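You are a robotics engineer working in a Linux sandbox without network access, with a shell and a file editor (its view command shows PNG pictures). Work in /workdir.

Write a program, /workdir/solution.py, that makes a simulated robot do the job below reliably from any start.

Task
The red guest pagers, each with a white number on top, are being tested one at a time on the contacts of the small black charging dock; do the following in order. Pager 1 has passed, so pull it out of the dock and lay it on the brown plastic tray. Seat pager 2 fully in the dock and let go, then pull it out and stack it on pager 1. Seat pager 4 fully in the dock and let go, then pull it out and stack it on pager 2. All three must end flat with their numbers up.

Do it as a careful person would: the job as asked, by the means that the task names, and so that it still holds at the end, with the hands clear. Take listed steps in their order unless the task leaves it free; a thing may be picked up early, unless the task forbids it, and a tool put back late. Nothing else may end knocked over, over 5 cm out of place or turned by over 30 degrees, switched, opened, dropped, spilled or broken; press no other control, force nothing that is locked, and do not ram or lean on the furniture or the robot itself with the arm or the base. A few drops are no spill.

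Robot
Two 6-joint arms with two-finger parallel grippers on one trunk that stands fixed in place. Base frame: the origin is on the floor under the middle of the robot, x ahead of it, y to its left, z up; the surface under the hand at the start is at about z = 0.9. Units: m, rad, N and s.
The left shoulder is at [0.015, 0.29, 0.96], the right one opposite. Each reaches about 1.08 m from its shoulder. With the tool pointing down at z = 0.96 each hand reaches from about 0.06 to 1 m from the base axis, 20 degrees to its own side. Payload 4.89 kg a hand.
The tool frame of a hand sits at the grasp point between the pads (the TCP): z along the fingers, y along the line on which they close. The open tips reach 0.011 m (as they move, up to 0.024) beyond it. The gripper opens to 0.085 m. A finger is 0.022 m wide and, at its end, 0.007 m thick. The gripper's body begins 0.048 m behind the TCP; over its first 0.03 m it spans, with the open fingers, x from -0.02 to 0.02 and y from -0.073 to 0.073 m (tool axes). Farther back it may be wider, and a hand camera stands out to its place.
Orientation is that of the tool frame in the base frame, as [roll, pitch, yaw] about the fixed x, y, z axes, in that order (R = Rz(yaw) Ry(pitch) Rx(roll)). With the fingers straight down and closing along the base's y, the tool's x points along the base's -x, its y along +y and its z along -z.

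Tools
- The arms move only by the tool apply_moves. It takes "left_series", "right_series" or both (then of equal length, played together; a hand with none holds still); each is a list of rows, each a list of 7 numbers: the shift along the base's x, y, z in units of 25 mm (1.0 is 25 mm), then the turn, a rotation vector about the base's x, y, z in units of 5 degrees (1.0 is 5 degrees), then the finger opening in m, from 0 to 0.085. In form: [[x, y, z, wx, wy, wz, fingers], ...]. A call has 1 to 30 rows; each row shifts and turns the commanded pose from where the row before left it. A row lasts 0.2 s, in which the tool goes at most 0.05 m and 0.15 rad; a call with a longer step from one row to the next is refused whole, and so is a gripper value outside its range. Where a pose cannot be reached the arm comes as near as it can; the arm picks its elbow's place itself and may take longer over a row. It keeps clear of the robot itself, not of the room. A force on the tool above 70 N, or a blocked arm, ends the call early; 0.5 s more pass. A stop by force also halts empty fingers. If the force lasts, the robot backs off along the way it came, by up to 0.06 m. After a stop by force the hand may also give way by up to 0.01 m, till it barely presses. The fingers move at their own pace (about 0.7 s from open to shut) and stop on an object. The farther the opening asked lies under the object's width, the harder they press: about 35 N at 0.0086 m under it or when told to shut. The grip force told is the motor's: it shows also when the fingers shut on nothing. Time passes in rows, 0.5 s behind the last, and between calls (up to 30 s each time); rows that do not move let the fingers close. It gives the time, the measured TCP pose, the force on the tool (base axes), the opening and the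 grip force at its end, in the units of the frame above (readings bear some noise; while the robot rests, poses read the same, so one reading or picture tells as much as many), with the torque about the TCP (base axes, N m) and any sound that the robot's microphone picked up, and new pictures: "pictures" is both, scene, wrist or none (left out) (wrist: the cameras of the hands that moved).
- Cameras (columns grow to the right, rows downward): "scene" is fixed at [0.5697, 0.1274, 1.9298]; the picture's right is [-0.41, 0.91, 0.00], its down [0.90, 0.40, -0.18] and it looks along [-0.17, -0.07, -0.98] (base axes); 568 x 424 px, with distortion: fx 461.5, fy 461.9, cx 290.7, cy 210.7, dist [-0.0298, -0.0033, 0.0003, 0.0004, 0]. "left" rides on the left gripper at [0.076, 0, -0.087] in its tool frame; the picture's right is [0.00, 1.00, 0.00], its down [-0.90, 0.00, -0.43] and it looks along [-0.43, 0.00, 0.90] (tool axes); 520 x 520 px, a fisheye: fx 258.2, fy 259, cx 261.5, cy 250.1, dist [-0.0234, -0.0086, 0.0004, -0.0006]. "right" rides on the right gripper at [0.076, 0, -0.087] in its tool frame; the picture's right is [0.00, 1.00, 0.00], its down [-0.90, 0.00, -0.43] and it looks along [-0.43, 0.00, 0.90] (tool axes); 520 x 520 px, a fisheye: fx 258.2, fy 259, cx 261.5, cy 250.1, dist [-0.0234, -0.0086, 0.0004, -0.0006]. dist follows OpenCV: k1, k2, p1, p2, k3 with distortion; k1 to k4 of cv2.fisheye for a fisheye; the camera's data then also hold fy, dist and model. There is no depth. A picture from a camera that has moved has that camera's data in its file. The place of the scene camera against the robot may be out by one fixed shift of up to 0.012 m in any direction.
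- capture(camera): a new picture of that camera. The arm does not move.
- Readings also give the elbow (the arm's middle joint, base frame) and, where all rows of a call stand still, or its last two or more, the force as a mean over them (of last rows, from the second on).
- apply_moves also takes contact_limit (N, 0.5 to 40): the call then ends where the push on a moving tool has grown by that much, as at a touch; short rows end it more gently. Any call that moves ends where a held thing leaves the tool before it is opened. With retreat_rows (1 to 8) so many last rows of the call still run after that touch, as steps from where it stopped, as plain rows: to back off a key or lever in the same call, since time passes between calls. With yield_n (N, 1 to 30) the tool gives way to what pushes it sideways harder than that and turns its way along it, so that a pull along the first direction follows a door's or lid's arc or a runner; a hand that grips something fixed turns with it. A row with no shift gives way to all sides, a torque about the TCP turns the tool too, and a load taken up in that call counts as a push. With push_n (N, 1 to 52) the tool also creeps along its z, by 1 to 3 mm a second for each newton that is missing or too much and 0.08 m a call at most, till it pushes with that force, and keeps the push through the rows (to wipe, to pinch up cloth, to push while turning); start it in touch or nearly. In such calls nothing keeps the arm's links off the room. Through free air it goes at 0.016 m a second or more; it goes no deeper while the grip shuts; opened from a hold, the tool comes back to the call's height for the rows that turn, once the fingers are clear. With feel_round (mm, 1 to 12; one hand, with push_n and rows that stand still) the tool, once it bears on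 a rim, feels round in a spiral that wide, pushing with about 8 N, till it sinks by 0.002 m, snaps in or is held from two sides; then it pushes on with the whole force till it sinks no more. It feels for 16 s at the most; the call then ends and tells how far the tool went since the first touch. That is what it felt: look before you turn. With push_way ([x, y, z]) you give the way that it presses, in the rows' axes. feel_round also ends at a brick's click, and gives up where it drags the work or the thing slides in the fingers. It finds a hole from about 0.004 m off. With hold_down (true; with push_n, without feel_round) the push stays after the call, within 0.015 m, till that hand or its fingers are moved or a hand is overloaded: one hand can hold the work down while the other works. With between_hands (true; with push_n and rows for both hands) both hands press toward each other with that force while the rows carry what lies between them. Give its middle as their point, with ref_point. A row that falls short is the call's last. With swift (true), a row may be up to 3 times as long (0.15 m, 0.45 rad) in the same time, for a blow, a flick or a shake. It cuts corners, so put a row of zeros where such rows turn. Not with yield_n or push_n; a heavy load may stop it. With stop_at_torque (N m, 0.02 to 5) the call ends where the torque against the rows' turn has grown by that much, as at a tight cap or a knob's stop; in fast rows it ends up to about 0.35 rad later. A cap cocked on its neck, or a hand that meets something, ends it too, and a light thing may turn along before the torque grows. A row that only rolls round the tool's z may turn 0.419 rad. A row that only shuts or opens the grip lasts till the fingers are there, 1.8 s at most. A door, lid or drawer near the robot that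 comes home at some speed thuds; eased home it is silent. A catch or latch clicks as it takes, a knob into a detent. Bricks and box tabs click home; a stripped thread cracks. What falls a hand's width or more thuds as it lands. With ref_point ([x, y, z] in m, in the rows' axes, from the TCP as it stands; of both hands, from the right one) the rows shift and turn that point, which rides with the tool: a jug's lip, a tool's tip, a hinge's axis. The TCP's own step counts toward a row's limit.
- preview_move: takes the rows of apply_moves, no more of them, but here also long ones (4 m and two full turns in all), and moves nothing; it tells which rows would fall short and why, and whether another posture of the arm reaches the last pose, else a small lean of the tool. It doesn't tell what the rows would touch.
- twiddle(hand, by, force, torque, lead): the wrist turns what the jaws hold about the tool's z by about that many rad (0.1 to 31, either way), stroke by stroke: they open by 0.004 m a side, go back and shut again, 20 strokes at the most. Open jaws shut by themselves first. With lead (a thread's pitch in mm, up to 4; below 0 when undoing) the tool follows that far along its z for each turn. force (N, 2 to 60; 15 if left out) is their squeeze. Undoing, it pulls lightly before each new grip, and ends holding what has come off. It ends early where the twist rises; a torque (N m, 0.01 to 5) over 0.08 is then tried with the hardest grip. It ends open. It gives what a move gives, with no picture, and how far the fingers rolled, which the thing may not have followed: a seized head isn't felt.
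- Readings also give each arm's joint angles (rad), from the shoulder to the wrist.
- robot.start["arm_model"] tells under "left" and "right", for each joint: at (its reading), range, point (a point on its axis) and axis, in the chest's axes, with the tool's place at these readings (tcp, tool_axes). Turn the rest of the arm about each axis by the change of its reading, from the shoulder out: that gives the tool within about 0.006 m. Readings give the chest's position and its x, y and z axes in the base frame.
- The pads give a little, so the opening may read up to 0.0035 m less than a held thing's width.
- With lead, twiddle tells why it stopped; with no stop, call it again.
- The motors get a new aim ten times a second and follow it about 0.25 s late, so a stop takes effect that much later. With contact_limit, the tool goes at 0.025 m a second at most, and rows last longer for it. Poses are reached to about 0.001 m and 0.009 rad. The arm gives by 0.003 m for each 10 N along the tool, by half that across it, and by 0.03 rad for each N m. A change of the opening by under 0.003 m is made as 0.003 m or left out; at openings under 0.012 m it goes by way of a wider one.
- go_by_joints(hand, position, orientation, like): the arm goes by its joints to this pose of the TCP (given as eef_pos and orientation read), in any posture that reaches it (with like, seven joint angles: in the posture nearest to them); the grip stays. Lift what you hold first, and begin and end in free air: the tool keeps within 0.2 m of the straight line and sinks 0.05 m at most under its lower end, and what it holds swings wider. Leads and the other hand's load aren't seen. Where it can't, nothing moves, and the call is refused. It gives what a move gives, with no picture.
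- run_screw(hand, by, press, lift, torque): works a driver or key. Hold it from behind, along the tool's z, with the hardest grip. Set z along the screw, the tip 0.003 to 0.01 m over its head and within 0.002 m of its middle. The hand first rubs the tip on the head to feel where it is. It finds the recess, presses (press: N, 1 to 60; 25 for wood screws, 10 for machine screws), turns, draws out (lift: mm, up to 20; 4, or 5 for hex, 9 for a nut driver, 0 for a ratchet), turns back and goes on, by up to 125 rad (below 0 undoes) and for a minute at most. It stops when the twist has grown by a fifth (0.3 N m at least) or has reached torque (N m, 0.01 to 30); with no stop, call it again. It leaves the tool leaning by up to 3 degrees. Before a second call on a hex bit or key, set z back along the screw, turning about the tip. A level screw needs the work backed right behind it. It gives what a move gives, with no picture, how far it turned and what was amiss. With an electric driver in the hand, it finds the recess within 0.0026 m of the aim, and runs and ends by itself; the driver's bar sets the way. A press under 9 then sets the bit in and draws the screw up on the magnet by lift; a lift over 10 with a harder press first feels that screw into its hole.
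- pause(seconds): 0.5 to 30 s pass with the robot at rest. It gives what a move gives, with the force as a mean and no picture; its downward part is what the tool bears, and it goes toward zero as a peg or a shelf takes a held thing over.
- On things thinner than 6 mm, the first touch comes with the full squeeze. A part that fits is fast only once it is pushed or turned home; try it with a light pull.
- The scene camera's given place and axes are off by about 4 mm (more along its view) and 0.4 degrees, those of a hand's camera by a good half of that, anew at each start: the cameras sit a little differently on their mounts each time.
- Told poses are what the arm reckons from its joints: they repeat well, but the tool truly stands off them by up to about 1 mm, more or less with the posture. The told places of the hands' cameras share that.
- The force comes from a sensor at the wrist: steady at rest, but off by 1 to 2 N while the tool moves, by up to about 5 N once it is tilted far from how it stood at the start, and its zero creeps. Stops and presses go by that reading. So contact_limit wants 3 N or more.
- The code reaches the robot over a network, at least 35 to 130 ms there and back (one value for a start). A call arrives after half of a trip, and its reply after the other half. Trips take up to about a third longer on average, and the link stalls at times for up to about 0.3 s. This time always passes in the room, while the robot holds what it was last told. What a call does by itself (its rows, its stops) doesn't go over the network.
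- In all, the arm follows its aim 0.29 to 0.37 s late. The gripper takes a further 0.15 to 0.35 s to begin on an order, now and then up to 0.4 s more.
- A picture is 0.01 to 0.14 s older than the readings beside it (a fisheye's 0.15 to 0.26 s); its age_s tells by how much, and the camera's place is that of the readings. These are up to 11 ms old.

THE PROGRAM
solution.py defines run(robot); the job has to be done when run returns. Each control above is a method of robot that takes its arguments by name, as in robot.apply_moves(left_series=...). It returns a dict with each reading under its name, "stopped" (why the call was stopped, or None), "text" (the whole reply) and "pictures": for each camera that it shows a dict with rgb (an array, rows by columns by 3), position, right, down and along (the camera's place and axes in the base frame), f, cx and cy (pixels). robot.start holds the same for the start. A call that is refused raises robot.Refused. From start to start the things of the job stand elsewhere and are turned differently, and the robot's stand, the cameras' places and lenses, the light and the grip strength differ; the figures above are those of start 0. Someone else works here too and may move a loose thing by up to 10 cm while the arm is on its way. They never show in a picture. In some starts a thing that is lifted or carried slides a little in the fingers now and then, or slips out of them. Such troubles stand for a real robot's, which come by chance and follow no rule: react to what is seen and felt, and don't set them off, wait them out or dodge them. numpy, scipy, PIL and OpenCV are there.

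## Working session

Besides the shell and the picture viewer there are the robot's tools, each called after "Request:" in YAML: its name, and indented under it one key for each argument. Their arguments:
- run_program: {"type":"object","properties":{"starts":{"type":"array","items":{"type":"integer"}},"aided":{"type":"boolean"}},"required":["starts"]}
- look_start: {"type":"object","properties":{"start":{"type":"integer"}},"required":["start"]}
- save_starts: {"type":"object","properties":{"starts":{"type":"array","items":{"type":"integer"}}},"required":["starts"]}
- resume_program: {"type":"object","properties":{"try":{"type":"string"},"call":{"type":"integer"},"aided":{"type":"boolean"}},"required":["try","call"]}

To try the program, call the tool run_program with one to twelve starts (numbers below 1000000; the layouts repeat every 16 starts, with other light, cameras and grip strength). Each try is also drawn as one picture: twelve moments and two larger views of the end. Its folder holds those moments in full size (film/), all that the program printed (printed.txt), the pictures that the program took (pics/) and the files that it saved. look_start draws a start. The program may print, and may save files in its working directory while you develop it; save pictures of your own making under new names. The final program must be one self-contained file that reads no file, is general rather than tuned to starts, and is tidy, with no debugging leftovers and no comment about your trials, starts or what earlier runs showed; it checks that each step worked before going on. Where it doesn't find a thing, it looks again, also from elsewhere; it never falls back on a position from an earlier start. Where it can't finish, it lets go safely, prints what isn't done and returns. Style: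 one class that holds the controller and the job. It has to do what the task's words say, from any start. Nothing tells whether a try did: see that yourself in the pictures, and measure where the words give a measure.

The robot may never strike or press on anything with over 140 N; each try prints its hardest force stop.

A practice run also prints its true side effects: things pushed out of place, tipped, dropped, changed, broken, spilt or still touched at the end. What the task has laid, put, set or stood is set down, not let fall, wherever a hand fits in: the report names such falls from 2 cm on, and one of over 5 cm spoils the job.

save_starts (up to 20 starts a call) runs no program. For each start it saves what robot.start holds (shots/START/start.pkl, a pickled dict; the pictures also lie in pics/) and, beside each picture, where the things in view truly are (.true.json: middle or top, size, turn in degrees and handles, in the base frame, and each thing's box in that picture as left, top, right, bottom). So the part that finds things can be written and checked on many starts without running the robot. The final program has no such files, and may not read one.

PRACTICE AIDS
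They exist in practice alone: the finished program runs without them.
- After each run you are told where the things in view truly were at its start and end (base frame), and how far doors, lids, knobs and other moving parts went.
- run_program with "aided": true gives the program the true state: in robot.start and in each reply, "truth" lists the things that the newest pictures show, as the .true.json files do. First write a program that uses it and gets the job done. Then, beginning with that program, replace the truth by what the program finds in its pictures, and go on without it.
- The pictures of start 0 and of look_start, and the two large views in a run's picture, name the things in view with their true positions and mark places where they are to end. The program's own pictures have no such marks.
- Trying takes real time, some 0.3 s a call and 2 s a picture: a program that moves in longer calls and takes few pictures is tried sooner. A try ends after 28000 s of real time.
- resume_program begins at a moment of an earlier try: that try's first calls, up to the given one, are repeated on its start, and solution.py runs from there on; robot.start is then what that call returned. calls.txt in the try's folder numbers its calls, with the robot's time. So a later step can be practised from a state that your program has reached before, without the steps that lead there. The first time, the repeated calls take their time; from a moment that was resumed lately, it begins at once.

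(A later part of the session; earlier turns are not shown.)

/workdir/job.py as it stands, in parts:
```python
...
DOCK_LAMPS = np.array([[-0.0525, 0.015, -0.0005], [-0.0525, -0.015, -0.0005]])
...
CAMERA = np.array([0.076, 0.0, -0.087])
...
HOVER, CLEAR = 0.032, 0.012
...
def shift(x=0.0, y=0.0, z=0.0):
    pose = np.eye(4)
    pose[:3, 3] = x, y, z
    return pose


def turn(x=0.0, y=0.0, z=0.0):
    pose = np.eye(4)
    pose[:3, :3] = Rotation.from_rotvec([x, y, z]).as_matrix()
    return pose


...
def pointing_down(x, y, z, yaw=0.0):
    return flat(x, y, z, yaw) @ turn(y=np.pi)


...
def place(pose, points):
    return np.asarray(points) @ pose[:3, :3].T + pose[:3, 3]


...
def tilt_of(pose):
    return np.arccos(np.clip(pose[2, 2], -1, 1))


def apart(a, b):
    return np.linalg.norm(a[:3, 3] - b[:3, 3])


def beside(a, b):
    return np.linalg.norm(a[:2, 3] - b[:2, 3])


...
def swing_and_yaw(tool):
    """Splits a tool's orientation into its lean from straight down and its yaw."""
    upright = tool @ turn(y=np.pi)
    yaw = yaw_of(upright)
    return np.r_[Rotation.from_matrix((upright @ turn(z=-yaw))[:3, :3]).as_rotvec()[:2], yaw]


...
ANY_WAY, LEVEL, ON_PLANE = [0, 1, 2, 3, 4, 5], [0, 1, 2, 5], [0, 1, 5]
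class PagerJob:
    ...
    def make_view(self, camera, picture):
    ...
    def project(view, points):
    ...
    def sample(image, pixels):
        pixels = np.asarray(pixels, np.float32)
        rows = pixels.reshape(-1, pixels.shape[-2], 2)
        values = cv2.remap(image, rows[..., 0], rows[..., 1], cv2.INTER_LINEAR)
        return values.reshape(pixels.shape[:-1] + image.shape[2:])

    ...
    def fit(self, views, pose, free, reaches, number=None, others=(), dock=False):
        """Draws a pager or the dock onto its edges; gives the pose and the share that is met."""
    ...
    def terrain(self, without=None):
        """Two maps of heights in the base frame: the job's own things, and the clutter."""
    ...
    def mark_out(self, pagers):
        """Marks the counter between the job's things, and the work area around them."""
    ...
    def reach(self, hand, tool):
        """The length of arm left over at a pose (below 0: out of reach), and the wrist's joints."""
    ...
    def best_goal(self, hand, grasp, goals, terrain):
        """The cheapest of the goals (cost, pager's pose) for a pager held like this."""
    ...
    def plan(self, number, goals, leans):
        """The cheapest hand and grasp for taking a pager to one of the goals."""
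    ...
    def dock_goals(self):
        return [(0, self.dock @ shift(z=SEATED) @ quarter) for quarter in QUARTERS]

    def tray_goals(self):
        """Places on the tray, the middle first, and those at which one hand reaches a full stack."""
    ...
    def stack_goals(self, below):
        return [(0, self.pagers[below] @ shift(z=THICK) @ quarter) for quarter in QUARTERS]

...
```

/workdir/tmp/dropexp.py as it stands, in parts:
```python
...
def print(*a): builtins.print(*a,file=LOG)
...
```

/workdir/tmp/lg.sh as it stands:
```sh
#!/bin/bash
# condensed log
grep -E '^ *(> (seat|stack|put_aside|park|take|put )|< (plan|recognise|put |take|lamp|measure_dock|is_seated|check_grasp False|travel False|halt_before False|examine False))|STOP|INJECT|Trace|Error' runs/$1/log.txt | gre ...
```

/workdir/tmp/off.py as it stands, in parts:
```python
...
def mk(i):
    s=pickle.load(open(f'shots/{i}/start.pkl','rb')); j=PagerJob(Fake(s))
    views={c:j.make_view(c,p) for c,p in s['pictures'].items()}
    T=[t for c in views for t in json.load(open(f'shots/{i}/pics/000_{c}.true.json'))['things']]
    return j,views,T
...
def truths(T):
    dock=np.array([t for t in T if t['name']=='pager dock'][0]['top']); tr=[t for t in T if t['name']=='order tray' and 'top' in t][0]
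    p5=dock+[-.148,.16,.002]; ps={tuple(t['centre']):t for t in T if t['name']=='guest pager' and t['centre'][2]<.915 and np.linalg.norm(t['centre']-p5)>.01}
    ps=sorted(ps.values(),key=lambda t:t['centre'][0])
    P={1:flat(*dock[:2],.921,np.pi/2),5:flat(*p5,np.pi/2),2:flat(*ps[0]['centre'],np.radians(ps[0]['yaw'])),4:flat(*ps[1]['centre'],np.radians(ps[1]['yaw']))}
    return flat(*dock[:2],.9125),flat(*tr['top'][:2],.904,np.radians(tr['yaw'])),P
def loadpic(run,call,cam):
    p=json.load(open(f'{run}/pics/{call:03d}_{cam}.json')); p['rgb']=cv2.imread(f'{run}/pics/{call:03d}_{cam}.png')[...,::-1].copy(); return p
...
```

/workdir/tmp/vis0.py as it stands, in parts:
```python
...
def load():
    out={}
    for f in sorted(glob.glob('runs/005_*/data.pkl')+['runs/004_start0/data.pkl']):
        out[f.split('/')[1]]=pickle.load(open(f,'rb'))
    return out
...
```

```bash
cd /workdir && cat > tmp/dockset.py <<'EOF'
from off import *
import os
def dockviews():
    out=[]
    for run in sorted(glob.glob('runs/01[3-9]_*')+glob.glob('runs/02*')):
        st=int(run.split('start')[1]); j,_,T=mk(st%16); dock,tray,P=truths(T)
        j.gain={}
        for c in ('left','right'): j.make_view(c,loadpic(run,0,c))
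        for f in sorted(glob.glob(run+'/pics/*.json')):
            b=os.path.basename(f)
            if 'true' in b or 'scene' in b or b.startswith('000'): continue
            n,c=b[:-5].split('_'); p=json.load(open(f))
            ax=np.array([p['right'],p['down'],p['along']]).T
            Rt=Rotation.from_matrix(ax@np.array([[0,1,0],[-.9,0,-.43],[-.43,0,.9]])).as_matrix()
            T_=np.eye(4); T_[:3,:3]=Rt; T_[:3,3]=np.array(p['position'])-Rt@CAMERA
            if beside(T_,dock)<0.035 and abs(T_[2,3]-.985)<0.006 and Rt[2,2]<-.99:
                j.reading=dict(j.reading); j.reading[c+'_eef_pos']=T_[:3,3]; j.reading[c+'_orientation']=Rotation.from_matrix(Rt).as_euler('xyz')
                out.append((run[5:],int(n),c,j,j.make_view(c,loadpic(run,int(n),c)),dock))
    return out
EOF
cat > tmp/d2.py <<'EOF'
from dockset import *
D=dockviews(); print(len(D))
rng=np.random.default_rng(0)
for run,n,c,j,v,dock in D:
    d,s=j.fit([v],dock,LEVEL,(0.006,0.004,0.002,0.0015,0.001),dock=True)
    res=[]
    for k in range(6):
        a=rng.uniform(0,7); seed=shift(*0.015*np.array([np.cos(a),np.sin(a)]))@dock@turn(z=rng.uniform(-.3,.3))
        e,t=j.fit([v],seed,ON_PLANE,(0.02,0.012,0.007),dock=True)
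        e,t=j.fit([v],e,LEVEL,(0.006,0.004,0.002,0.0015,0.001),dock=True)
        res.append('ok' if apart(e,d)<.0007 else '%.2f'%t)
    print(run,n,c[0],(1000*(d-dock)[:3,3]).round(1),'%.2f'%s,*res)
EOF
PYTHONPATH=$PYTHONPATH:tmp python tmp/d2.py
```

```text
198
013_start16 10 r [ 1.6  1.8 -4.3] 0.99 ok ok ok ok ok ok
013_start16 12 r [ 1.6 -1.  -4.5] 1.00 ok ok ok ok ok ok
013_start16 78 r [ 1.5 -0.9 -4.4] 0.98 ok ok ok ok ok ok
013_start16 140 r [ 1.6 -1.  -4.4] 1.00 ok ok ok ok ok ok
013_start19 12 r [-1.6 -2.2  0.5] 0.99 ok ok ok ok ok ok
013_start19 15 r [-2.5  0.6  0.5] 0.98 ok ok ok ok ok ok
013_start19 68 r [-2.5  0.6  0.1] 0.99 ok ok ok ok ok ok
013_start19 179 r [-2.2  0.9  0.3] 0.98 ok ok ok ok ok ok
013_start19 185 l [-1.4 -0.6  1.3] 0.99 ok ok ok ok ok ok
013_start19 188 l [-0.7  0.5  1.6] 0.99 ok ok ok ok ok ok
013_start22 10 r [ 0.8 -2.3  3.8] 0.97 ok ok ok ok ok ok
013_start22 12 r [-2.  -1.   4.4] 0.99 ok ok ok ok ok ok
013_start22 115 r [-1.9 -1.   4.2] 1.00 ok ok ok ok ok ok
013_start22 231 r [-1.9 -0.8  4.2] 0.98 ok ok ok ok ok ok
013_start24 10 r [ 1.2 -1.2 -0.8] 0.98 ok ok ok ok ok ok
013_start24 22 r [-1.6 -1.6 -1.2] 0.99 ok ok ok ok ok ok
013_start24 104 r [-1.7 -1.7 -1.1] 0.99 ok ok ok ok ok ok
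013_start24 157 r [-1.7 -1.5 -1.3] 0.98 ok ok ok ok ok ok
013_start24 163 l [ 2.5  1.9 -2.6] 0.98 ok ok ok ok ok ok
013_start24 166 l [ 2.1 -3.2 -2.7] 0.99 ok ok ok ok ok ok
013_start25 10 r [ 0.4  1.5 -3.9] 0.99 ok ok ok ok ok ok
013_start25 12 r [ 1.8 -0.9 -3.9] 0.99 ok ok ok ok ok ok
013_start25 80 r [ 1.7 -0.7 -3.7] 0.98 ok ok ok ok ok ok
013_start25 180 r [ 2.  -0.6 -4. ] 0.98 ok ok ok ok ok ok
013_start31 10 r [ 2.9 -0.5 -0.4] 0.98 ok ok ok ok ok ok
013_start31 12 r [-0.3 -2.9 -0.5] 1.00 ok ok ok ok ok ok
013_start31 78 r [-0.3 -2.8 -0.7] 0.98 ok ok ok ok ok ok
013_start31 133 r [ 0.2 -2.9 -0.8] 0.95 ok ok ok ok ok ok
013_start31 139 l [-3.3  0.3 -1.5] 0.98 ok ok ok ok ok ok
013_start31 142 l [-0.5  3.6 -1.8] 0.98 ok ok ok ok ok ok
014_start35 10 r [ 0.1  1.4 -5.1] 0.99 ok ok ok ok ok ok
014_start35 12 r [ 0.7 -0.6 -5.5] 0.98 ok ok ok ok ok ok
014_start35 55 l [ 1.9  1.  -1.1] 0.69 ok ok ok ok ok ok
014_start35 60 l [-0.8 -1.3 -1.3] 1.00 ok ok ok ok ok ok
014_start35 154 l [-0.7 -1.3 -1.2] 0.99 ok ok ok ok ok ok
014_start35 224 l [-0.8 -1.3 -1.2] 0.99 ok ok ok ok ok ok
014_start40 10 r [ 0.8 -3.7  4.3] 0.98 ok ok ok ok ok ok
014_start40 12 r [-2.8 -0.8  4.3] 0.97 ok ok ok ok ok ok
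014_start40 62 r [-2.7 -0.8  4. ] 0.98 ok ok ok ok ok ok
014_start40 152 r [-2.7 -0.6  4.2] 0.98 ok ok ok ok ok ok
014_start40 158 l [ 0.9 -0.9 -0.6] 0.97 ok ok ok ok ok ok
014_start40 161 l [ 0.4 -0.3 -0.3] 0.97 ok ok ok ok ok ok
014_start41 10 r [ 1.5  0.7 -0.6] 0.99 ok ok ok ok ok ok
014_start41 12 r [ 0.2 -1.6 -1.1] 0.99 ok ok ok ok ok ok
014_start41 186 r [ 0.3 -1.4 -0.8] 0.99 ok ok ok ok ok ok
014_start41 231 l [ 1.3 -0.4 -2.6] 0.99 ok ok ok ok ok ok
014_start47 10 r [ 3.1  0.7 -1.5] 0.99 ok ok ok ok ok ok
014_start47 12 r [ 1.1 -1.7 -1.3] 0.99 ok ok ok ok ok ok
014_start47 117 r [ 0.9 -1.7 -1. ] 1.00 ok ok ok ok ok ok
014_start47 160 l [3.2 0.9 0.9] 0.97 ok ok ok ok ok ok
014_start47 162 l [ 1.7 -2.8  1.6] 0.99 ok ok ok ok ok ok
014_start47 180 l [ 1.5 -2.8  1.3] 0.99 ok ok ok ok ok ok
014_start56 12 r [ 1.3 -2.6  1.8] 0.99 ok ok ok ok ok ok
014_start56 15 r [-2.3 -1.1  1.7] 0.99 ok ok ok ok ok ok
014_start56 85 r [-2.  -1.1  1.6] 0.99 ok ok ok ok ok ok
014_start56 142 r [-2.  -1.1  1.7] 0.99 ok ok ok ok ok ok
014_start63 10 r [ 1.  -2.5  1.6] 0.98 ok ok ok ok ok ok
014_start63 12 r [-3.1 -1.2  1.6] 1.00 ok ok ok ok ok ok
014_start63 117 r [-3.  -1.1  1.5] 0.99 ok ok ok ok ok ok
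014_start63 123 l [-0.9 -1.7 -3.1] 0.98 ok ok ok ok ok ok
014_start63 126 l [-1.9  0.4 -3.1] 0.97 ok ok ok ok ok ok
014_start63 164 l [-1.8  0.5 -3. ] 0.98 ok ok ok ok ok ok
014_start63 169 l [-1.8  0.5 -3.1] 0.97 ok ok ok ok ok ok
015_start32 10 r [ 0.2 -1.6  2.2] 0.99 ok ok ok ok ok ok
015_start32 12 r [-1.1 -0.8  2.5] 0.97 ok ok ok ok ok ok
015_start32 61 r [-1.2 -0.9  2.4] 1.00 ok ok ok ok ok ok
015_start32 90 l [ 2.2 -0.4  0.6] 0.97 ok ok ok ok ok ok
015_start32 93 l [-1.  -3.2  0.7] 0.95 ok ok ok ok ok ok
015_start32 112 l [-0.9 -3.2  0.6] 0.98 ok ok ok ok ok ok
015_start39 10 r [ 0.  -2.1  1.2] 0.98 ok ok ok ok ok ok
015_start39 12 r [-0.2 -1.6  1.3] 0.98 ok ok ok ok ok ok
015_start39 61 r [-0.3 -2.1  1.4] 0.98 ok ok ok ok ok ok
015_start39 117 r [-0.1 -1.8  1.5] 0.98 ok ok ok ok ok ok
015_start44 10 r [-0.7  3.  -5.9] 0.99 ok ok ok ok ok ok
015_start44 12 r [ 3.1  1.1 -6.1] 0.98 ok ok ok ok ok ok
015_start44 86 r [ 2.9  0.9 -6.2] 0.99 ok ok ok ok ok ok
015_start44 173 r [ 3.3  0.9 -6.1] 0.98 ok ok ok ok ok ok
015_start46 10 r [ 0.7 -1.4 -0.2] 0.98 ok ok ok ok ok ok
015_start46 12 r [-1.6 -2.4 -0.4] 0.98 ok ok ok ok ok ok
015_start46 74 r [-1.3 -2.7 -0.6] 0.98 ok ok ok ok ok ok
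015_start46 124 l [-3.5 -0.2  0.1] 0.97 ok ok ok ok ok ok
015_start46 127 l [-0.4  2.1 -0. ] 0.99 ok ok ok ok ok ok
015_start46 145 l [-0.4  2.1  0.4] 0.98 ok ok ok ok ok ok
015_start51 10 r [ 1.5  0.4 -5. ] 0.97 ok ok ok ok ok ok
015_start51 12 r [ 0.1 -0.7 -5. ] 0.99 ok ok ok ok ok ok
015_start51 62 r [ 0.1 -0.9 -5. ] 0.98 ok ok ok ok ok ok
015_start51 124 r [-0.1 -0.9 -5. ] 0.97 ok ok ok ok ok ok
015_start51 130 l [ 0.7  0.2 -2.1] 0.98 ok ok ok ok ok ok
015_start51 132 l [-0.3  0.4 -2.3] 0.99 ok ok ok ok ok ok
015_start57 10 r [ 0.5 -1.9 -2. ] 0.98 ok ok ok ok ok ok
015_start57 12 r [-2.4 -0.2 -2.2] 0.99 ok ok ok ok ok ok
015_start57 100 r [-2.4 -0.5 -2.1] 0.98 ok ok ok ok ok ok
015_start57 177 r [-2.4 -0.3 -1.9] 1.00 ok ok ok ok ok ok
015_start72 10 r [ 0.6 -0.7  2.8] 0.97 ok ok ok ok ok ok
015_start72 12 r [-0.8 -0.9  3. ] 0.99 ok ok ok ok ok ok
015_start72 76 l [ 0.3  0.  -1.7] 0.97 ok ok ok ok ok ok
015_start72 79 l [-0.1 -1.  -0.9] 1.00 ok ok ok ok ok ok
015_start72 124 l [-0.4 -0.8 -1.2] 1.00 ok ok ok ok ok ok
015_start72 162 l [-0.1 -0.7 -1. ] 0.99 ok ok ok ok ok ok
015_start79 10 r [ 0.9 -0.2 -2. ] 0.98 ok ok ok ok ok ok
015_start79 12 r [-1.4 -0.7 -2.1] 0.98 ok ok ok ok ok ok
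015_start79 66 r [-1.2 -0.6 -2.1] 0.98 ok ok ok ok ok ok
015_start79 96 l [-1.9 -0.5 -0.3] 0.98 ok ok ok ok ok ok
015_start79 98 l [-1.1  2.8 -0.2] 0.99 ok ok ok ok ok ok
015_start79 117 l [-1.1  2.8 -0.2] 0.98 ok ok ok ok ok ok
016_start100 10 r [-0.6  1.1 -3. ] 0.98 ok ok ok ok ok ok
016_start100 12 r [ 1.5  0.6 -2.9] 0.99 ok ok ok ok ok ok
016_start100 61 r [ 1.7  0.7 -3.2] 0.98 ok ok ok ok ok ok
016_start100 103 r [ 1.7  0.6 -3.2] 1.00 ok ok ok ok ok ok
016_start101 10 r [ 2.  -0.7 -1. ] 0.98 ok ok ok ok ok ok
016_start101 12 r [ 0.3 -1.8 -1.5] 0.97 ok ok ok ok ok ok
016_start101 80 r [ 0.3 -2.  -1.2] 0.98 ok ok ok ok ok ok
016_start101 122 r [ 0.3 -2.  -1.4] 0.98 ok ok ok ok ok ok
016_start102 17 l [ 1.8 -4.1  0.1] 0.96 ok ok ok 0.53 ok ok
016_start102 19 l [-4.  -1.9 -0.2] 1.00 ok ok ok ok ok ok
016_start102 33 r [-0.2  2.6 -0.7] 0.99 ok ok ok ok ok ok
016_start102 36 r [ 1.3  1.3 -1.3] 0.98 ok ok ok ok ok ok
016_start102 78 r [ 1.5  1.4 -1.3] 0.98 ok ok ok ok ok ok
016_start102 124 r [ 1.3  1.4 -1.3] 0.99 ok ok ok ok ok ok
016_start103 10 r [ 1.2  3.1 -3.8] 0.98 ok ok ok ok ok ok
016_start103 12 r [ 3.2 -1.1 -3.3] 0.99 ok ok ok ok ok ok
016_start103 89 r [ 3.1 -1.  -3.4] 0.99 ok ok ok ok ok ok
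016_start103 154 r [ 3.2 -1.2 -3.6] 0.94 ok ok ok ok ok ok
016_start104 10 r [ 0.4 -0.2  0.1] 0.98 ok ok ok ok ok ok
016_start104 12 r [ 0.2 -0.7 -0.6] 0.99 ok ok ok ok ok ok
016_start104 23 l [ 0.2 -0.8 -0.3] 0.98 ok ok ok ok ok ok
016_start104 26 l [-0.9 -0.7 -0.5] 0.98 ok ok ok ok ok ok
016_start104 71 l [-0.8 -0.9 -0.6] 0.98 ok ok ok ok ok ok
016_start104 112 l [-0.8 -0.7 -0.5] 0.97 ok ok ok ok ok ok
016_start105 10 r [ 2.5 -3.  -0.9] 0.99 ok ok 0.47 ok ok ok
016_start105 12 r [-2.8 -2.8 -0.5] 0.97 ok ok ok ok ok ok
016_start105 76 r [-2.4 -3.2 -0.4] 0.97 ok ok ok ok ok ok
016_start105 132 r [-2.5 -3.  -0.7] 0.97 ok ok ok ok ok ok
016_start106 10 r [ 0.3 -3.   2.4] 0.99 ok ok ok ok ok ok
016_start106 12 r [-1.8  0.1  2.3] 0.99 ok ok ok ok ok ok
016_start106 66 r [-2.   0.1  2.2] 1.00 ok ok ok ok ok ok
016_start106 109 r [-2.   0.3  2.3] 0.99 ok ok ok ok ok ok
016_start107 10 r [-0.2  0.6 -1.8] 0.98 ok ok ok ok ok ok
016_start107 12 r [ 1.   0.1 -1.7] 0.99 ok ok ok ok ok ok
016_start107 61 r [ 1.2  0.1 -2.1] 0.99 ok ok ok ok ok ok
016_start107 102 r [ 1.3  0.  -2.1] 1.00 ok ok ok ok ok ok
017_start108 10 r [ 1.4 -3.4  0.7] 0.98 ok ok ok ok ok ok
017_start108 12 r [-3.3 -1.3  0.3] 0.97 ok ok ok ok ok ok
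017_start108 66 r [-3.4 -1.2  0.3] 0.97 ok ok ok ok ok ok
017_start108 108 r [-3.4 -1.4  0.1] 0.99 ok ok ok ok ok ok
017_start109 10 r [ 1.6 -1.3  2. ] 0.99 ok ok ok ok ok ok
017_start109 12 r [-0.9 -2.5  2.2] 0.98 ok ok ok ok ok ok
017_start109 83 r [-1.  -2.4  2.2] 0.98 ok ok ok ok ok ok
017_start109 151 r [-1.  -2.3  2.3] 0.95 ok ok ok ok ok ok
017_start110 10 r [ 1.5 -3.7 -1.6] 0.99 ok ok ok ok ok ok
017_start110 12 r [-2.1 -1.9 -1.4] 0.99 ok ok ok ok ok ok
017_start110 21 r [-2.5 -1.8 -1.6] 0.96 ok ok ok ok ok ok
017_start110 31 r [ 1.6 -3.  -1.4] 1.00 ok ok ok ok ok ok
017_start110 44 r [-2.  -1.9 -1.6] 0.98 ok ok ok ok ok ok
017_start110 54 r [-2.4 -1.8 -1.3] 1.00 ok ok ok ok ok ok
017_start110 64 r [ 1.4 -3.  -1.4] 1.00 ok ok ok ok ok ok
017_start110 76 r [-1.   1.6 -1.1] 0.99 ok ok ok ok ok ok
017_start110 81 r [-1.9 -2.1 -1.5] 0.99 ok ok ok ok ok ok
017_start110 91 r [ 1.3 -2.7 -1.6] 0.99 ok ok ok ok ok ok
017_start110 103 r [-2.1 -1.9 -1.6] 0.98 ok ok ok ok ok ok
017_start110 112 r [-2.3 -1.8 -1.2] 1.00 ok ok ok ok ok ok
017_start110 122 r [-1.1  1.6 -1.1] 0.99 ok ok ok ok ok ok
017_start110 126 r [ 1.3 -3.1 -1.4] 0.99 0.47 ok ok ok ok ok
017_start110 131 r [-1.3  1.8 -1.1] 0.99 ok ok ok ok ok ok
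017_start110 136 r [-1.2  1.8 -1.1] 0.99 ok ok ok ok ok ok
017_start110 141 r [-2.4 -1.9 -1.6] 0.99 ok ok ok ok ok ok
017_start110 150 r [ 1.5 -3.1 -1.5] 1.00 ok ok ok ok ok ok
017_start110 168 r [-2.1 -1.8 -1.6] 0.98 ok ok ok ok ok ok
017_start110 176 r [-2.3 -1.8 -1.2] 1.00 ok ok ok ok ok ok
017_start110 185 r [-1.   1.5 -1.2] 0.99 ok ok ok ok ok ok
017_start111 10 r [ 2.5 -3.2  4.5] 0.99 ok ok ok ok ok ok
017_start111 12 r [-3.5 -1.5  4.2] 0.99 ok ok ok ok ok ok
017_start111 61 r [-3.3 -1.3  4.4] 0.99 ok ok ok ok ok ok
017_start111 115 r [-3.5 -1.4  4.2] 0.99 ok ok ok ok ok ok
017_start112 10 r [ 2.8 -0.  -2.7] 0.98 ok ok ok ok ok ok
017_start112 12 r [-0.2 -3.1 -2.6] 0.99 ok ok ok ok ok ok
017_start112 61 r [-0.3 -3.1 -2.6] 1.00 ok ok ok ok ok ok
017_start112 116 r [-0.4 -3.1 -2.6] 0.99 ok ok ok ok ok ok
017_start113 10 r [0.2 0.3 0.6] 0.98 ok ok ok ok ok ok
017_start113 12 r [ 0.5 -0.8  0.3] 0.97 ok ok ok ok ok ok
017_start113 66 r [ 0.5 -0.4  0.4] 0.98 ok ok ok ok ok ok
017_start113 109 r [ 0.6 -0.6  0.3] 0.98 ok ok ok ok ok ok
017_start114 10 r [-0.4 -1.9 -2.8] 0.99 ok ok ok ok ok ok
017_start114 12 r [-1.6  0.1 -2.9] 0.99 ok ok ok ok ok ok
017_start114 75 r [-1.7  0.3 -2.8] 0.97 ok ok ok ok ok ok
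017_start114 120 r [-1.6  0.2 -3.1] 0.98 ok ok ok ok ok ok
017_start115 10 r [ 0.6  1.1 -2.7] 0.99 ok ok ok ok ok ok
017_start115 21 r [ 1.4 -1.  -2.5] 0.99 ok ok ok ok ok ok
018_start110 10 r [ 1.2 -3.  -1.7] 0.99 ok ok ok ok ok ok
018_start110 12 r [-2.2 -1.9 -1.5] 1.00 ok ok ok ok ok ok
018_start110 61 r [-2.3 -2.  -1.4] 0.96 ok ok ok ok ok ok
018_start110 104 r [-2.6 -1.9 -1.2] 0.99 ok ok ok ok ok ok
018_start111 10 r [ 2.  -3.9  4.1] 0.99 ok ok ok ok ok ok
018_start111 12 r [-3.6 -1.3  4.3] 0.99 ok ok ok ok ok ok
018_start111 61 r [-3.5 -1.5  4.3] 1.00 ok ok ok ok ok ok
018_start111 116 r [-3.5 -1.3  4.2] 1.00 ok ok ok ok ok ok
018_start115 10 r [ 0.5  0.8 -2.9] 0.99 ok ok ok ok ok ok
018_start115 21 r [ 1.4 -1.  -2.6] 0.99 ok ok ok ok ok ok
```

```bash
cd /workdir && cat > tmp/t6.py <<'EOF'
from off import *
import sys
for i in range(16):
    j,views,T=mk(i); j.dock,j.tray,P=truths(T); j.pagers=dict(P); j.hand='right'; j.mark_out(list(P.values())); j.read_close=set(P)
    out=[]
    leans=(0,-5,5,-10,10)
    sp=lambda h,t:1000*j.reach(h,t)[0]
    def go(n,goals):
        p=j.plan(n,goals,leans)
        if p.grasp is None: out.append('none'); return
        j.hand=p.hand; j.held=n; c,g=j.best_goal(p.hand,p.grasp,goals,j.terrain()); j.held=None
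        a=j.pagers[n]@p.grasp; b=g@p.grasp
        j.pagers[n]=g
        out.append('%s%.0f(l%.0f o%.0f %.0f>%.0f)'%(p.hand[0],p.cost,np.degrees(tilt_of(p.grasp@turn(y=np.pi))),1000*np.linalg.norm(p.grasp[:2,3]),sp(p.hand,shift(z=HOVER)@a),sp(p.hand,shift(z=HOVER)@b)))
    go(1,j.tray_goals()); go(2,j.dock_goals()); go(2,j.stack_goals(1)); go(4,j.dock_goals()); go(4,j.stack_goals(2))
    d=pointing_down(*j.dock[:2,3],.975); t=pointing_down(*j.pagers[1][:2,3],1.02)
    print(i,(np.linalg.inv(j.tray)@j.pagers[1])[:2,3].round(3),'dock L%.0f R%.0f'%(sp('left',d),sp('right',d)),'top L%.0f R%.0f'%(sp('left',t),sp('right',t)),*out)
EOF
PYTHONPATH=$PYTHONPATH:tmp python tmp/t6.py; tmp/lg.sh 018_start111 | tail -30
```

```text
0 [0. 0.] dock L40 R79 top L423 R89 r2(l0 o0 79>108) r3(l0 o0 352>79) r2(l0 o0 79>99) r2(l0 o0 272>79) r2(l0 o0 79>90)
1 [-0.  0.] dock L40 R79 top L408 R103 r3(l0 o0 79>123) r2(l0 o0 310>79) r3(l0 o0 79>114) r3(l0 o0 286>79) r3(l0 o0 79>105)
2 [0. 0.] dock L-27 R56 top L319 R50 r2(l0 o0 57>68) r3(l0 o0 312>57) r2(l0 o0 57>60) r2(l0 o0 295>57) r2(l0 o0 57>50)
3 [-0.02  -0.015] dock L106 R95 top L408 R-4 r7(l0 o0 95>14) r2(l0 o0 310>95) r5(l0 o0 95>6) r3(l0 o0 309>95) l6(l0 o0 106>410)
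4 [0. 0.] dock L39 R78 top L390 R102 r2(l0 o0 79>122) r3(l0 o0 343>79) r2(l0 o0 79>113) r3(l0 o0 236>79) r2(l0 o0 79>103)
5 [ 0. -0.] dock L40 R79 top L368 R31 r2(l0 o0 79>49) r2(l0 o0 398>79) r2(l0 o0 79>40) r3(l0 o0 339>79) r2(l0 o0 79>32)
6 [0. 0.] dock L23 R14 top L405 R57 r3(l0 o0 14>76) r3(l0 o0 207>14) r3(l0 o0 14>67) r3(l0 o0 232>14) r3(l0 o0 14>58)
7 [0. 0.] dock L40 R78 top L396 R127 r3(l0 o0 79>148) r2(l0 o0 319>79) r3(l0 o0 79>138) r2(l0 o0 274>79) r3(l0 o0 79>128)
8 [0.02 0.  ] dock L65 R55 top L401 R-33 l8(l0 o0 65>436) l3(l0 o0 314>65) l2(l0 o0 65>420) l3(l0 o0 154>65) l2(l0 o0 65>403)
9 [-0.06  -0.015] dock L-1 R36 top L387 R16 r10(l0 o0 36>34) r2(l0 o0 334>36) r2(l0 o0 36>26) r2(l0 o0 275>36) r3(l0 o0 36>17)
10 [ 0. -0.] dock L13 R100 top L397 R84 r2(l0 o0 100>104) r2(l0 o0 317>100) r2(l0 o0 100>95) r3(l0 o0 319>100) r2(l0 o0 100>85)
11 [-0.  0.] dock L-1 R36 top L381 R67 r2(l0 o0 36>86) r3(l0 o0 262>36) r2(l0 o0 36>77) r2(l0 o0 231>36) r2(l0 o0 36>68)
12 [ 0. -0.] dock L-1 R36 top L353 R110 r2(l0 o0 36>131) r2(l0 o0 310>36) r2(l0 o0 36>121) r3(l0 o0 215>36) r2(l0 o0 36>112)
13 [0. 0.] dock L-1 R36 top L376 R26 r2(l0 o0 36>44) r2(l0 o0 319>36) r2(l0 o0 36>36) r3(l0 o0 235>36) r2(l0 o0 36>27)
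14 [-0.  0.] dock L40 R79 top L384 R133 r2(l0 o0 79>154) r3(l0 o0 315>79) r2(l0 o0 79>145) r2(l0 o0 357>79) r2(l0 o0 79>134)
15 [0.04 0.  ] dock L65 R55 top L443 R-3 r7(l0 o0 55>14) r2(l0 o0 228>55) r5(l0 o0 55>7) r3(l0 o0 330>55) l6(l0 o0 65>445)
< recognise {P(0.6208 0.0002 0.9120 y-179.6 t0.0) n4 } ERR [0.8 0.2 0. ] yaw 0.4 
< plan {cost=3.651 hand=right grasp=T(0.0000 0.0000 0.0139 y180 l5)}  
> take 4 T(0.0000 0.0000 0.0139 y180 l5)
< recognise {P(0.6212 0.0005 0.9120 y-179.5 t0.0) n4 } ERR [1.2 0.5 0. ] yaw 0.5 
#446 t=633.3 right rows=6 lim=None -> [0.6207, -0.0003, 0.9626] F [-0.2, 0.6, -0.3] o 0.0624 0.0 STOP stopped in row 6 (right hand): the held thing le
< take False  
< plan {cost=3.657 hand=right grasp=T(0.0000 0.0000 0.0139 y180 l5)}  
< recognise {P(0.6203 -0.0033 0.9120 y177.3 t0.0) n4 } ERR [ 0.3 -0.3  0. ] yaw 0.3 
< plan {cost=3.692 hand=right grasp=T(0.0000 0.0000 0.0139 y180 l5)}  
> take 4 T(0.0000 0.0000 0.0139 y180 l5)
< recognise {P(0.6207 -0.0028 0.9120 y177.2 t0.0) n4 } ERR [0.7 0.2 0. ] yaw 0.2 
< take True  
> put_aside
> put P(0.6200 0.0000 0.9120 y180.0 t0.0)
< put False  
< recognise {P(0.4451 0.3605 0.9400 y94.4 t0.0) n2 } ERR [0.1 0.5 0. ] yaw 0.4 
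< plan {cost=3.635 hand=right grasp=T(0.0000 0.0000 0.0139 y180 l5)}  
< recognise {P(0.6220 0.0003 0.9120 y176.0 t0.0) n4 } ERR [1.  0.3 0. ] yaw 0.0 
< plan {cost=3.701 hand=right grasp=T(0.0000 0.0000 0.0139 y180 l5)}  
> take 4 T(0.0000 0.0000 0.0139 y180 l5)
< recognise {P(0.6224 0.0005 0.9120 y175.9 t0.0) n4 } ERR [1.4 0.5 0. ] yaw -0.1 
< take True  
> put_aside
> put P(0.6200 0.0000 0.9120 y180.0 t0.0)
< put True  
< recognise {P(0.4451 0.3604 0.9400 y94.2 t0.0) n2 } ERR [0.1 0.4 0. ] yaw 0.2 
Traceback (most recent call last):
raise RuntimeError(f"pager {numbers[-1]} doesn't stay in its place on the tray")
RuntimeError: pager 4 doesn't stay in its place on the tray
> park right
```

```bash
cd /workdir && cat > tmp/d3.py <<'EOF'
from dockset import *
D=dockviews(); rows=[]; crops=[]
for run,n,c,j,v,dock in D:
    d,s=j.fit([v],dock,LEVEL,(0.006,0.004,0.002,0.0015,0.001),dock=True)
    if abs(swing_and_yaw(v.tool)[2])>.3: continue
    spots = np.array(list(product((-0.001, 0, 0.001), (-0.001, 0, 0.001), (0,))))
    px=j.project(v,place(d,DOCK_LAMPS[:,None]+spots)); a,b=np.median(j.sample(v.rgb,px),axis=1)
    wall=np.median(j.sample(v.rgb,j.project(v,place(d,[[-.046,y,.0125] for y in np.linspace(-.02,.02,9)]))),0)
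    ctr=np.median(j.sample(v.rgb,j.project(v,place(d,[[-.057,y,0] for y in np.linspace(-.03,.03,9)]))),0)
    rows.append((a[0],run,n,a.round(),b.round(),wall.round(),ctr.round()))
    cx,cy=px.reshape(-1,2).mean(0).astype(int); crops.append((a[0]-b[0],np.uint8(np.clip(v.rgb,0,255))[cy-15:cy+15,cx-35:cx+35,::-1]))
rows.sort(key=lambda r:r[0])
for r in rows[:22]+rows[-3:]: print(*r[1:])
print('twin'); rows.sort(key=lambda r:-r[4][0])
for r in rows[:14]: print(*r[1:])
crops.sort(key=lambda c:c[0]); cs=[c for _,c in crops[:48]]
cv2.imwrite('tmp/m.png',cv2.resize(np.vstack([np.hstack(cs[k:k+6]) for k in range(0,48,6)]),None,fx=3,fy=3,interpolation=cv2.INTER_CUBIC))
EOF
PYTHONPATH=$PYTHONPATH:tmp python tmp/d3.py
```

```text
015_start79 98 [53. 48. 48.] [41. 46. 43.] [66. 66. 66.] [83. 79. 76.]
015_start32 93 [59. 55. 53.] [56. 64. 60.] [70. 75. 79.] [106. 108. 109.]
016_start105 76 [60. 55. 56.] [58. 61. 59.] [52. 53. 56.] [102.  97.  95.]
015_start72 79 [61. 55. 55.] [49. 59. 53.] [70. 72. 74.] [144. 144. 144.]
014_start47 162 [62. 55. 55.] [52. 58. 55.] [67. 68. 69.] [137. 136. 135.]
015_start46 127 [71. 67. 65.] [68. 74. 71.] [51. 52. 55.] [90. 90. 90.]
014_start35 60 [87. 83. 81.] [88. 81. 82.] [150.  55.  56.] [161. 164. 166.]
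018_start111 12 [205. 213. 213.] [52. 60. 58.] [72. 69. 68.] [165. 157. 151.]
017_start111 12 [206. 215. 214.] [45. 53. 49.] [67. 64. 63.] [163. 155. 150.]
016_start104 112 [207. 209. 190.] [57. 62. 59.] [46. 45. 47.] [79. 76. 75.]
016_start104 26 [213. 220. 205.] [222. 232. 240.] [52. 52. 53.] [83. 82. 77.]
015_start32 12 [217. 222. 211.] [48. 54. 52.] [75. 77. 83.] [132. 131. 136.]
015_start39 117 [218. 222. 202.] [58. 63. 62.] [48. 47. 48.] [85. 81. 81.]
013_start31 12 [221. 218. 190.] [54. 62. 60.] [54. 54. 55.] [86. 80. 79.]
017_start108 66 [221. 232. 225.] [54. 59. 55.] [64. 61. 64.] [134. 130. 129.]
014_start47 180 [222. 224. 202.] [52. 59. 54.] [64. 64. 66.] [144. 142. 140.]
014_start63 126 [223. 210. 182.] [57. 64. 64.] [51. 50. 53.] [82. 80. 81.]
017_start114 120 [223. 225. 218.] [64. 68. 68.] [78. 74. 75.] [183. 177. 168.]
015_start39 12 [226. 232. 213.] [58. 66. 65.] [54. 53. 56.] [96. 92. 93.]
016_start104 71 [227. 232. 217.] [63. 70. 66.] [53. 51. 50.] [90. 83. 83.]
015_start39 61 [227. 234. 215.] [66. 71. 70.] [53. 52. 54.] [90. 87. 87.]
017_start111 61 [227. 236. 229.] [50. 52. 48.] [72. 69. 69.] [165. 156. 152.]
014_start41 186 [255. 255. 252.] [72. 82. 82.] [73. 71. 72.] [166. 162. 152.]
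014_start56 15 [255. 255. 255.] [68. 77. 76.] [102. 101. 105.] [247. 251. 250.]
016_start101 122 [257. 254. 225.] [64. 70. 67.] [60. 58. 61.] [94. 90. 89.]
twin
016_start102 19 [245. 254. 241.] [255. 255. 252.] [79. 81. 80.] [150. 146. 137.]
017_start110 176 [240. 255. 247.] [254. 255. 251.] [108. 105. 103.] [191. 185. 179.]
017_start110 141 [245. 256. 248.] [254. 255. 252.] [104. 105. 103.] [133. 120. 114.]
017_start110 54 [245. 256. 248.] [254. 255. 252.] [110. 107. 107.] [184. 178. 167.]
017_start110 112 [253. 255. 251.] [254. 255. 252.] [114. 113. 112.] [201. 195. 185.]
017_start110 21 [241. 256. 247.] [253. 255. 251.] [101. 100.  98.] [152. 139. 131.]
017_start110 44 [245. 254. 249.] [253. 255. 252.] [93. 94. 93.] [105. 100.  93.]
017_start110 103 [241. 256. 247.] [252. 255. 251.] [107. 104. 106.] [101.  96.  89.]
017_start110 168 [243. 253. 247.] [252. 254. 251.] [95. 95. 93.] [104. 100.  89.]
016_start102 36 [253. 254. 246.] [252. 255. 253.] [72. 72. 71.] [117. 108.  98.]
017_start110 81 [231. 256. 243.] [249. 255. 249.] [89. 90. 86.] [127. 119. 111.]
016_start104 26 [213. 220. 205.] [222. 232. 240.] [52. 52. 53.] [83. 82. 77.]
016_start106 109 [255. 254. 253.] [96. 99. 98.] [83. 82. 85.] [180. 177. 175.]
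014_start35 60 [87. 83. 81.] [88. 81. 82.] [150.  55.  56.] [161. 164. 166.]
```

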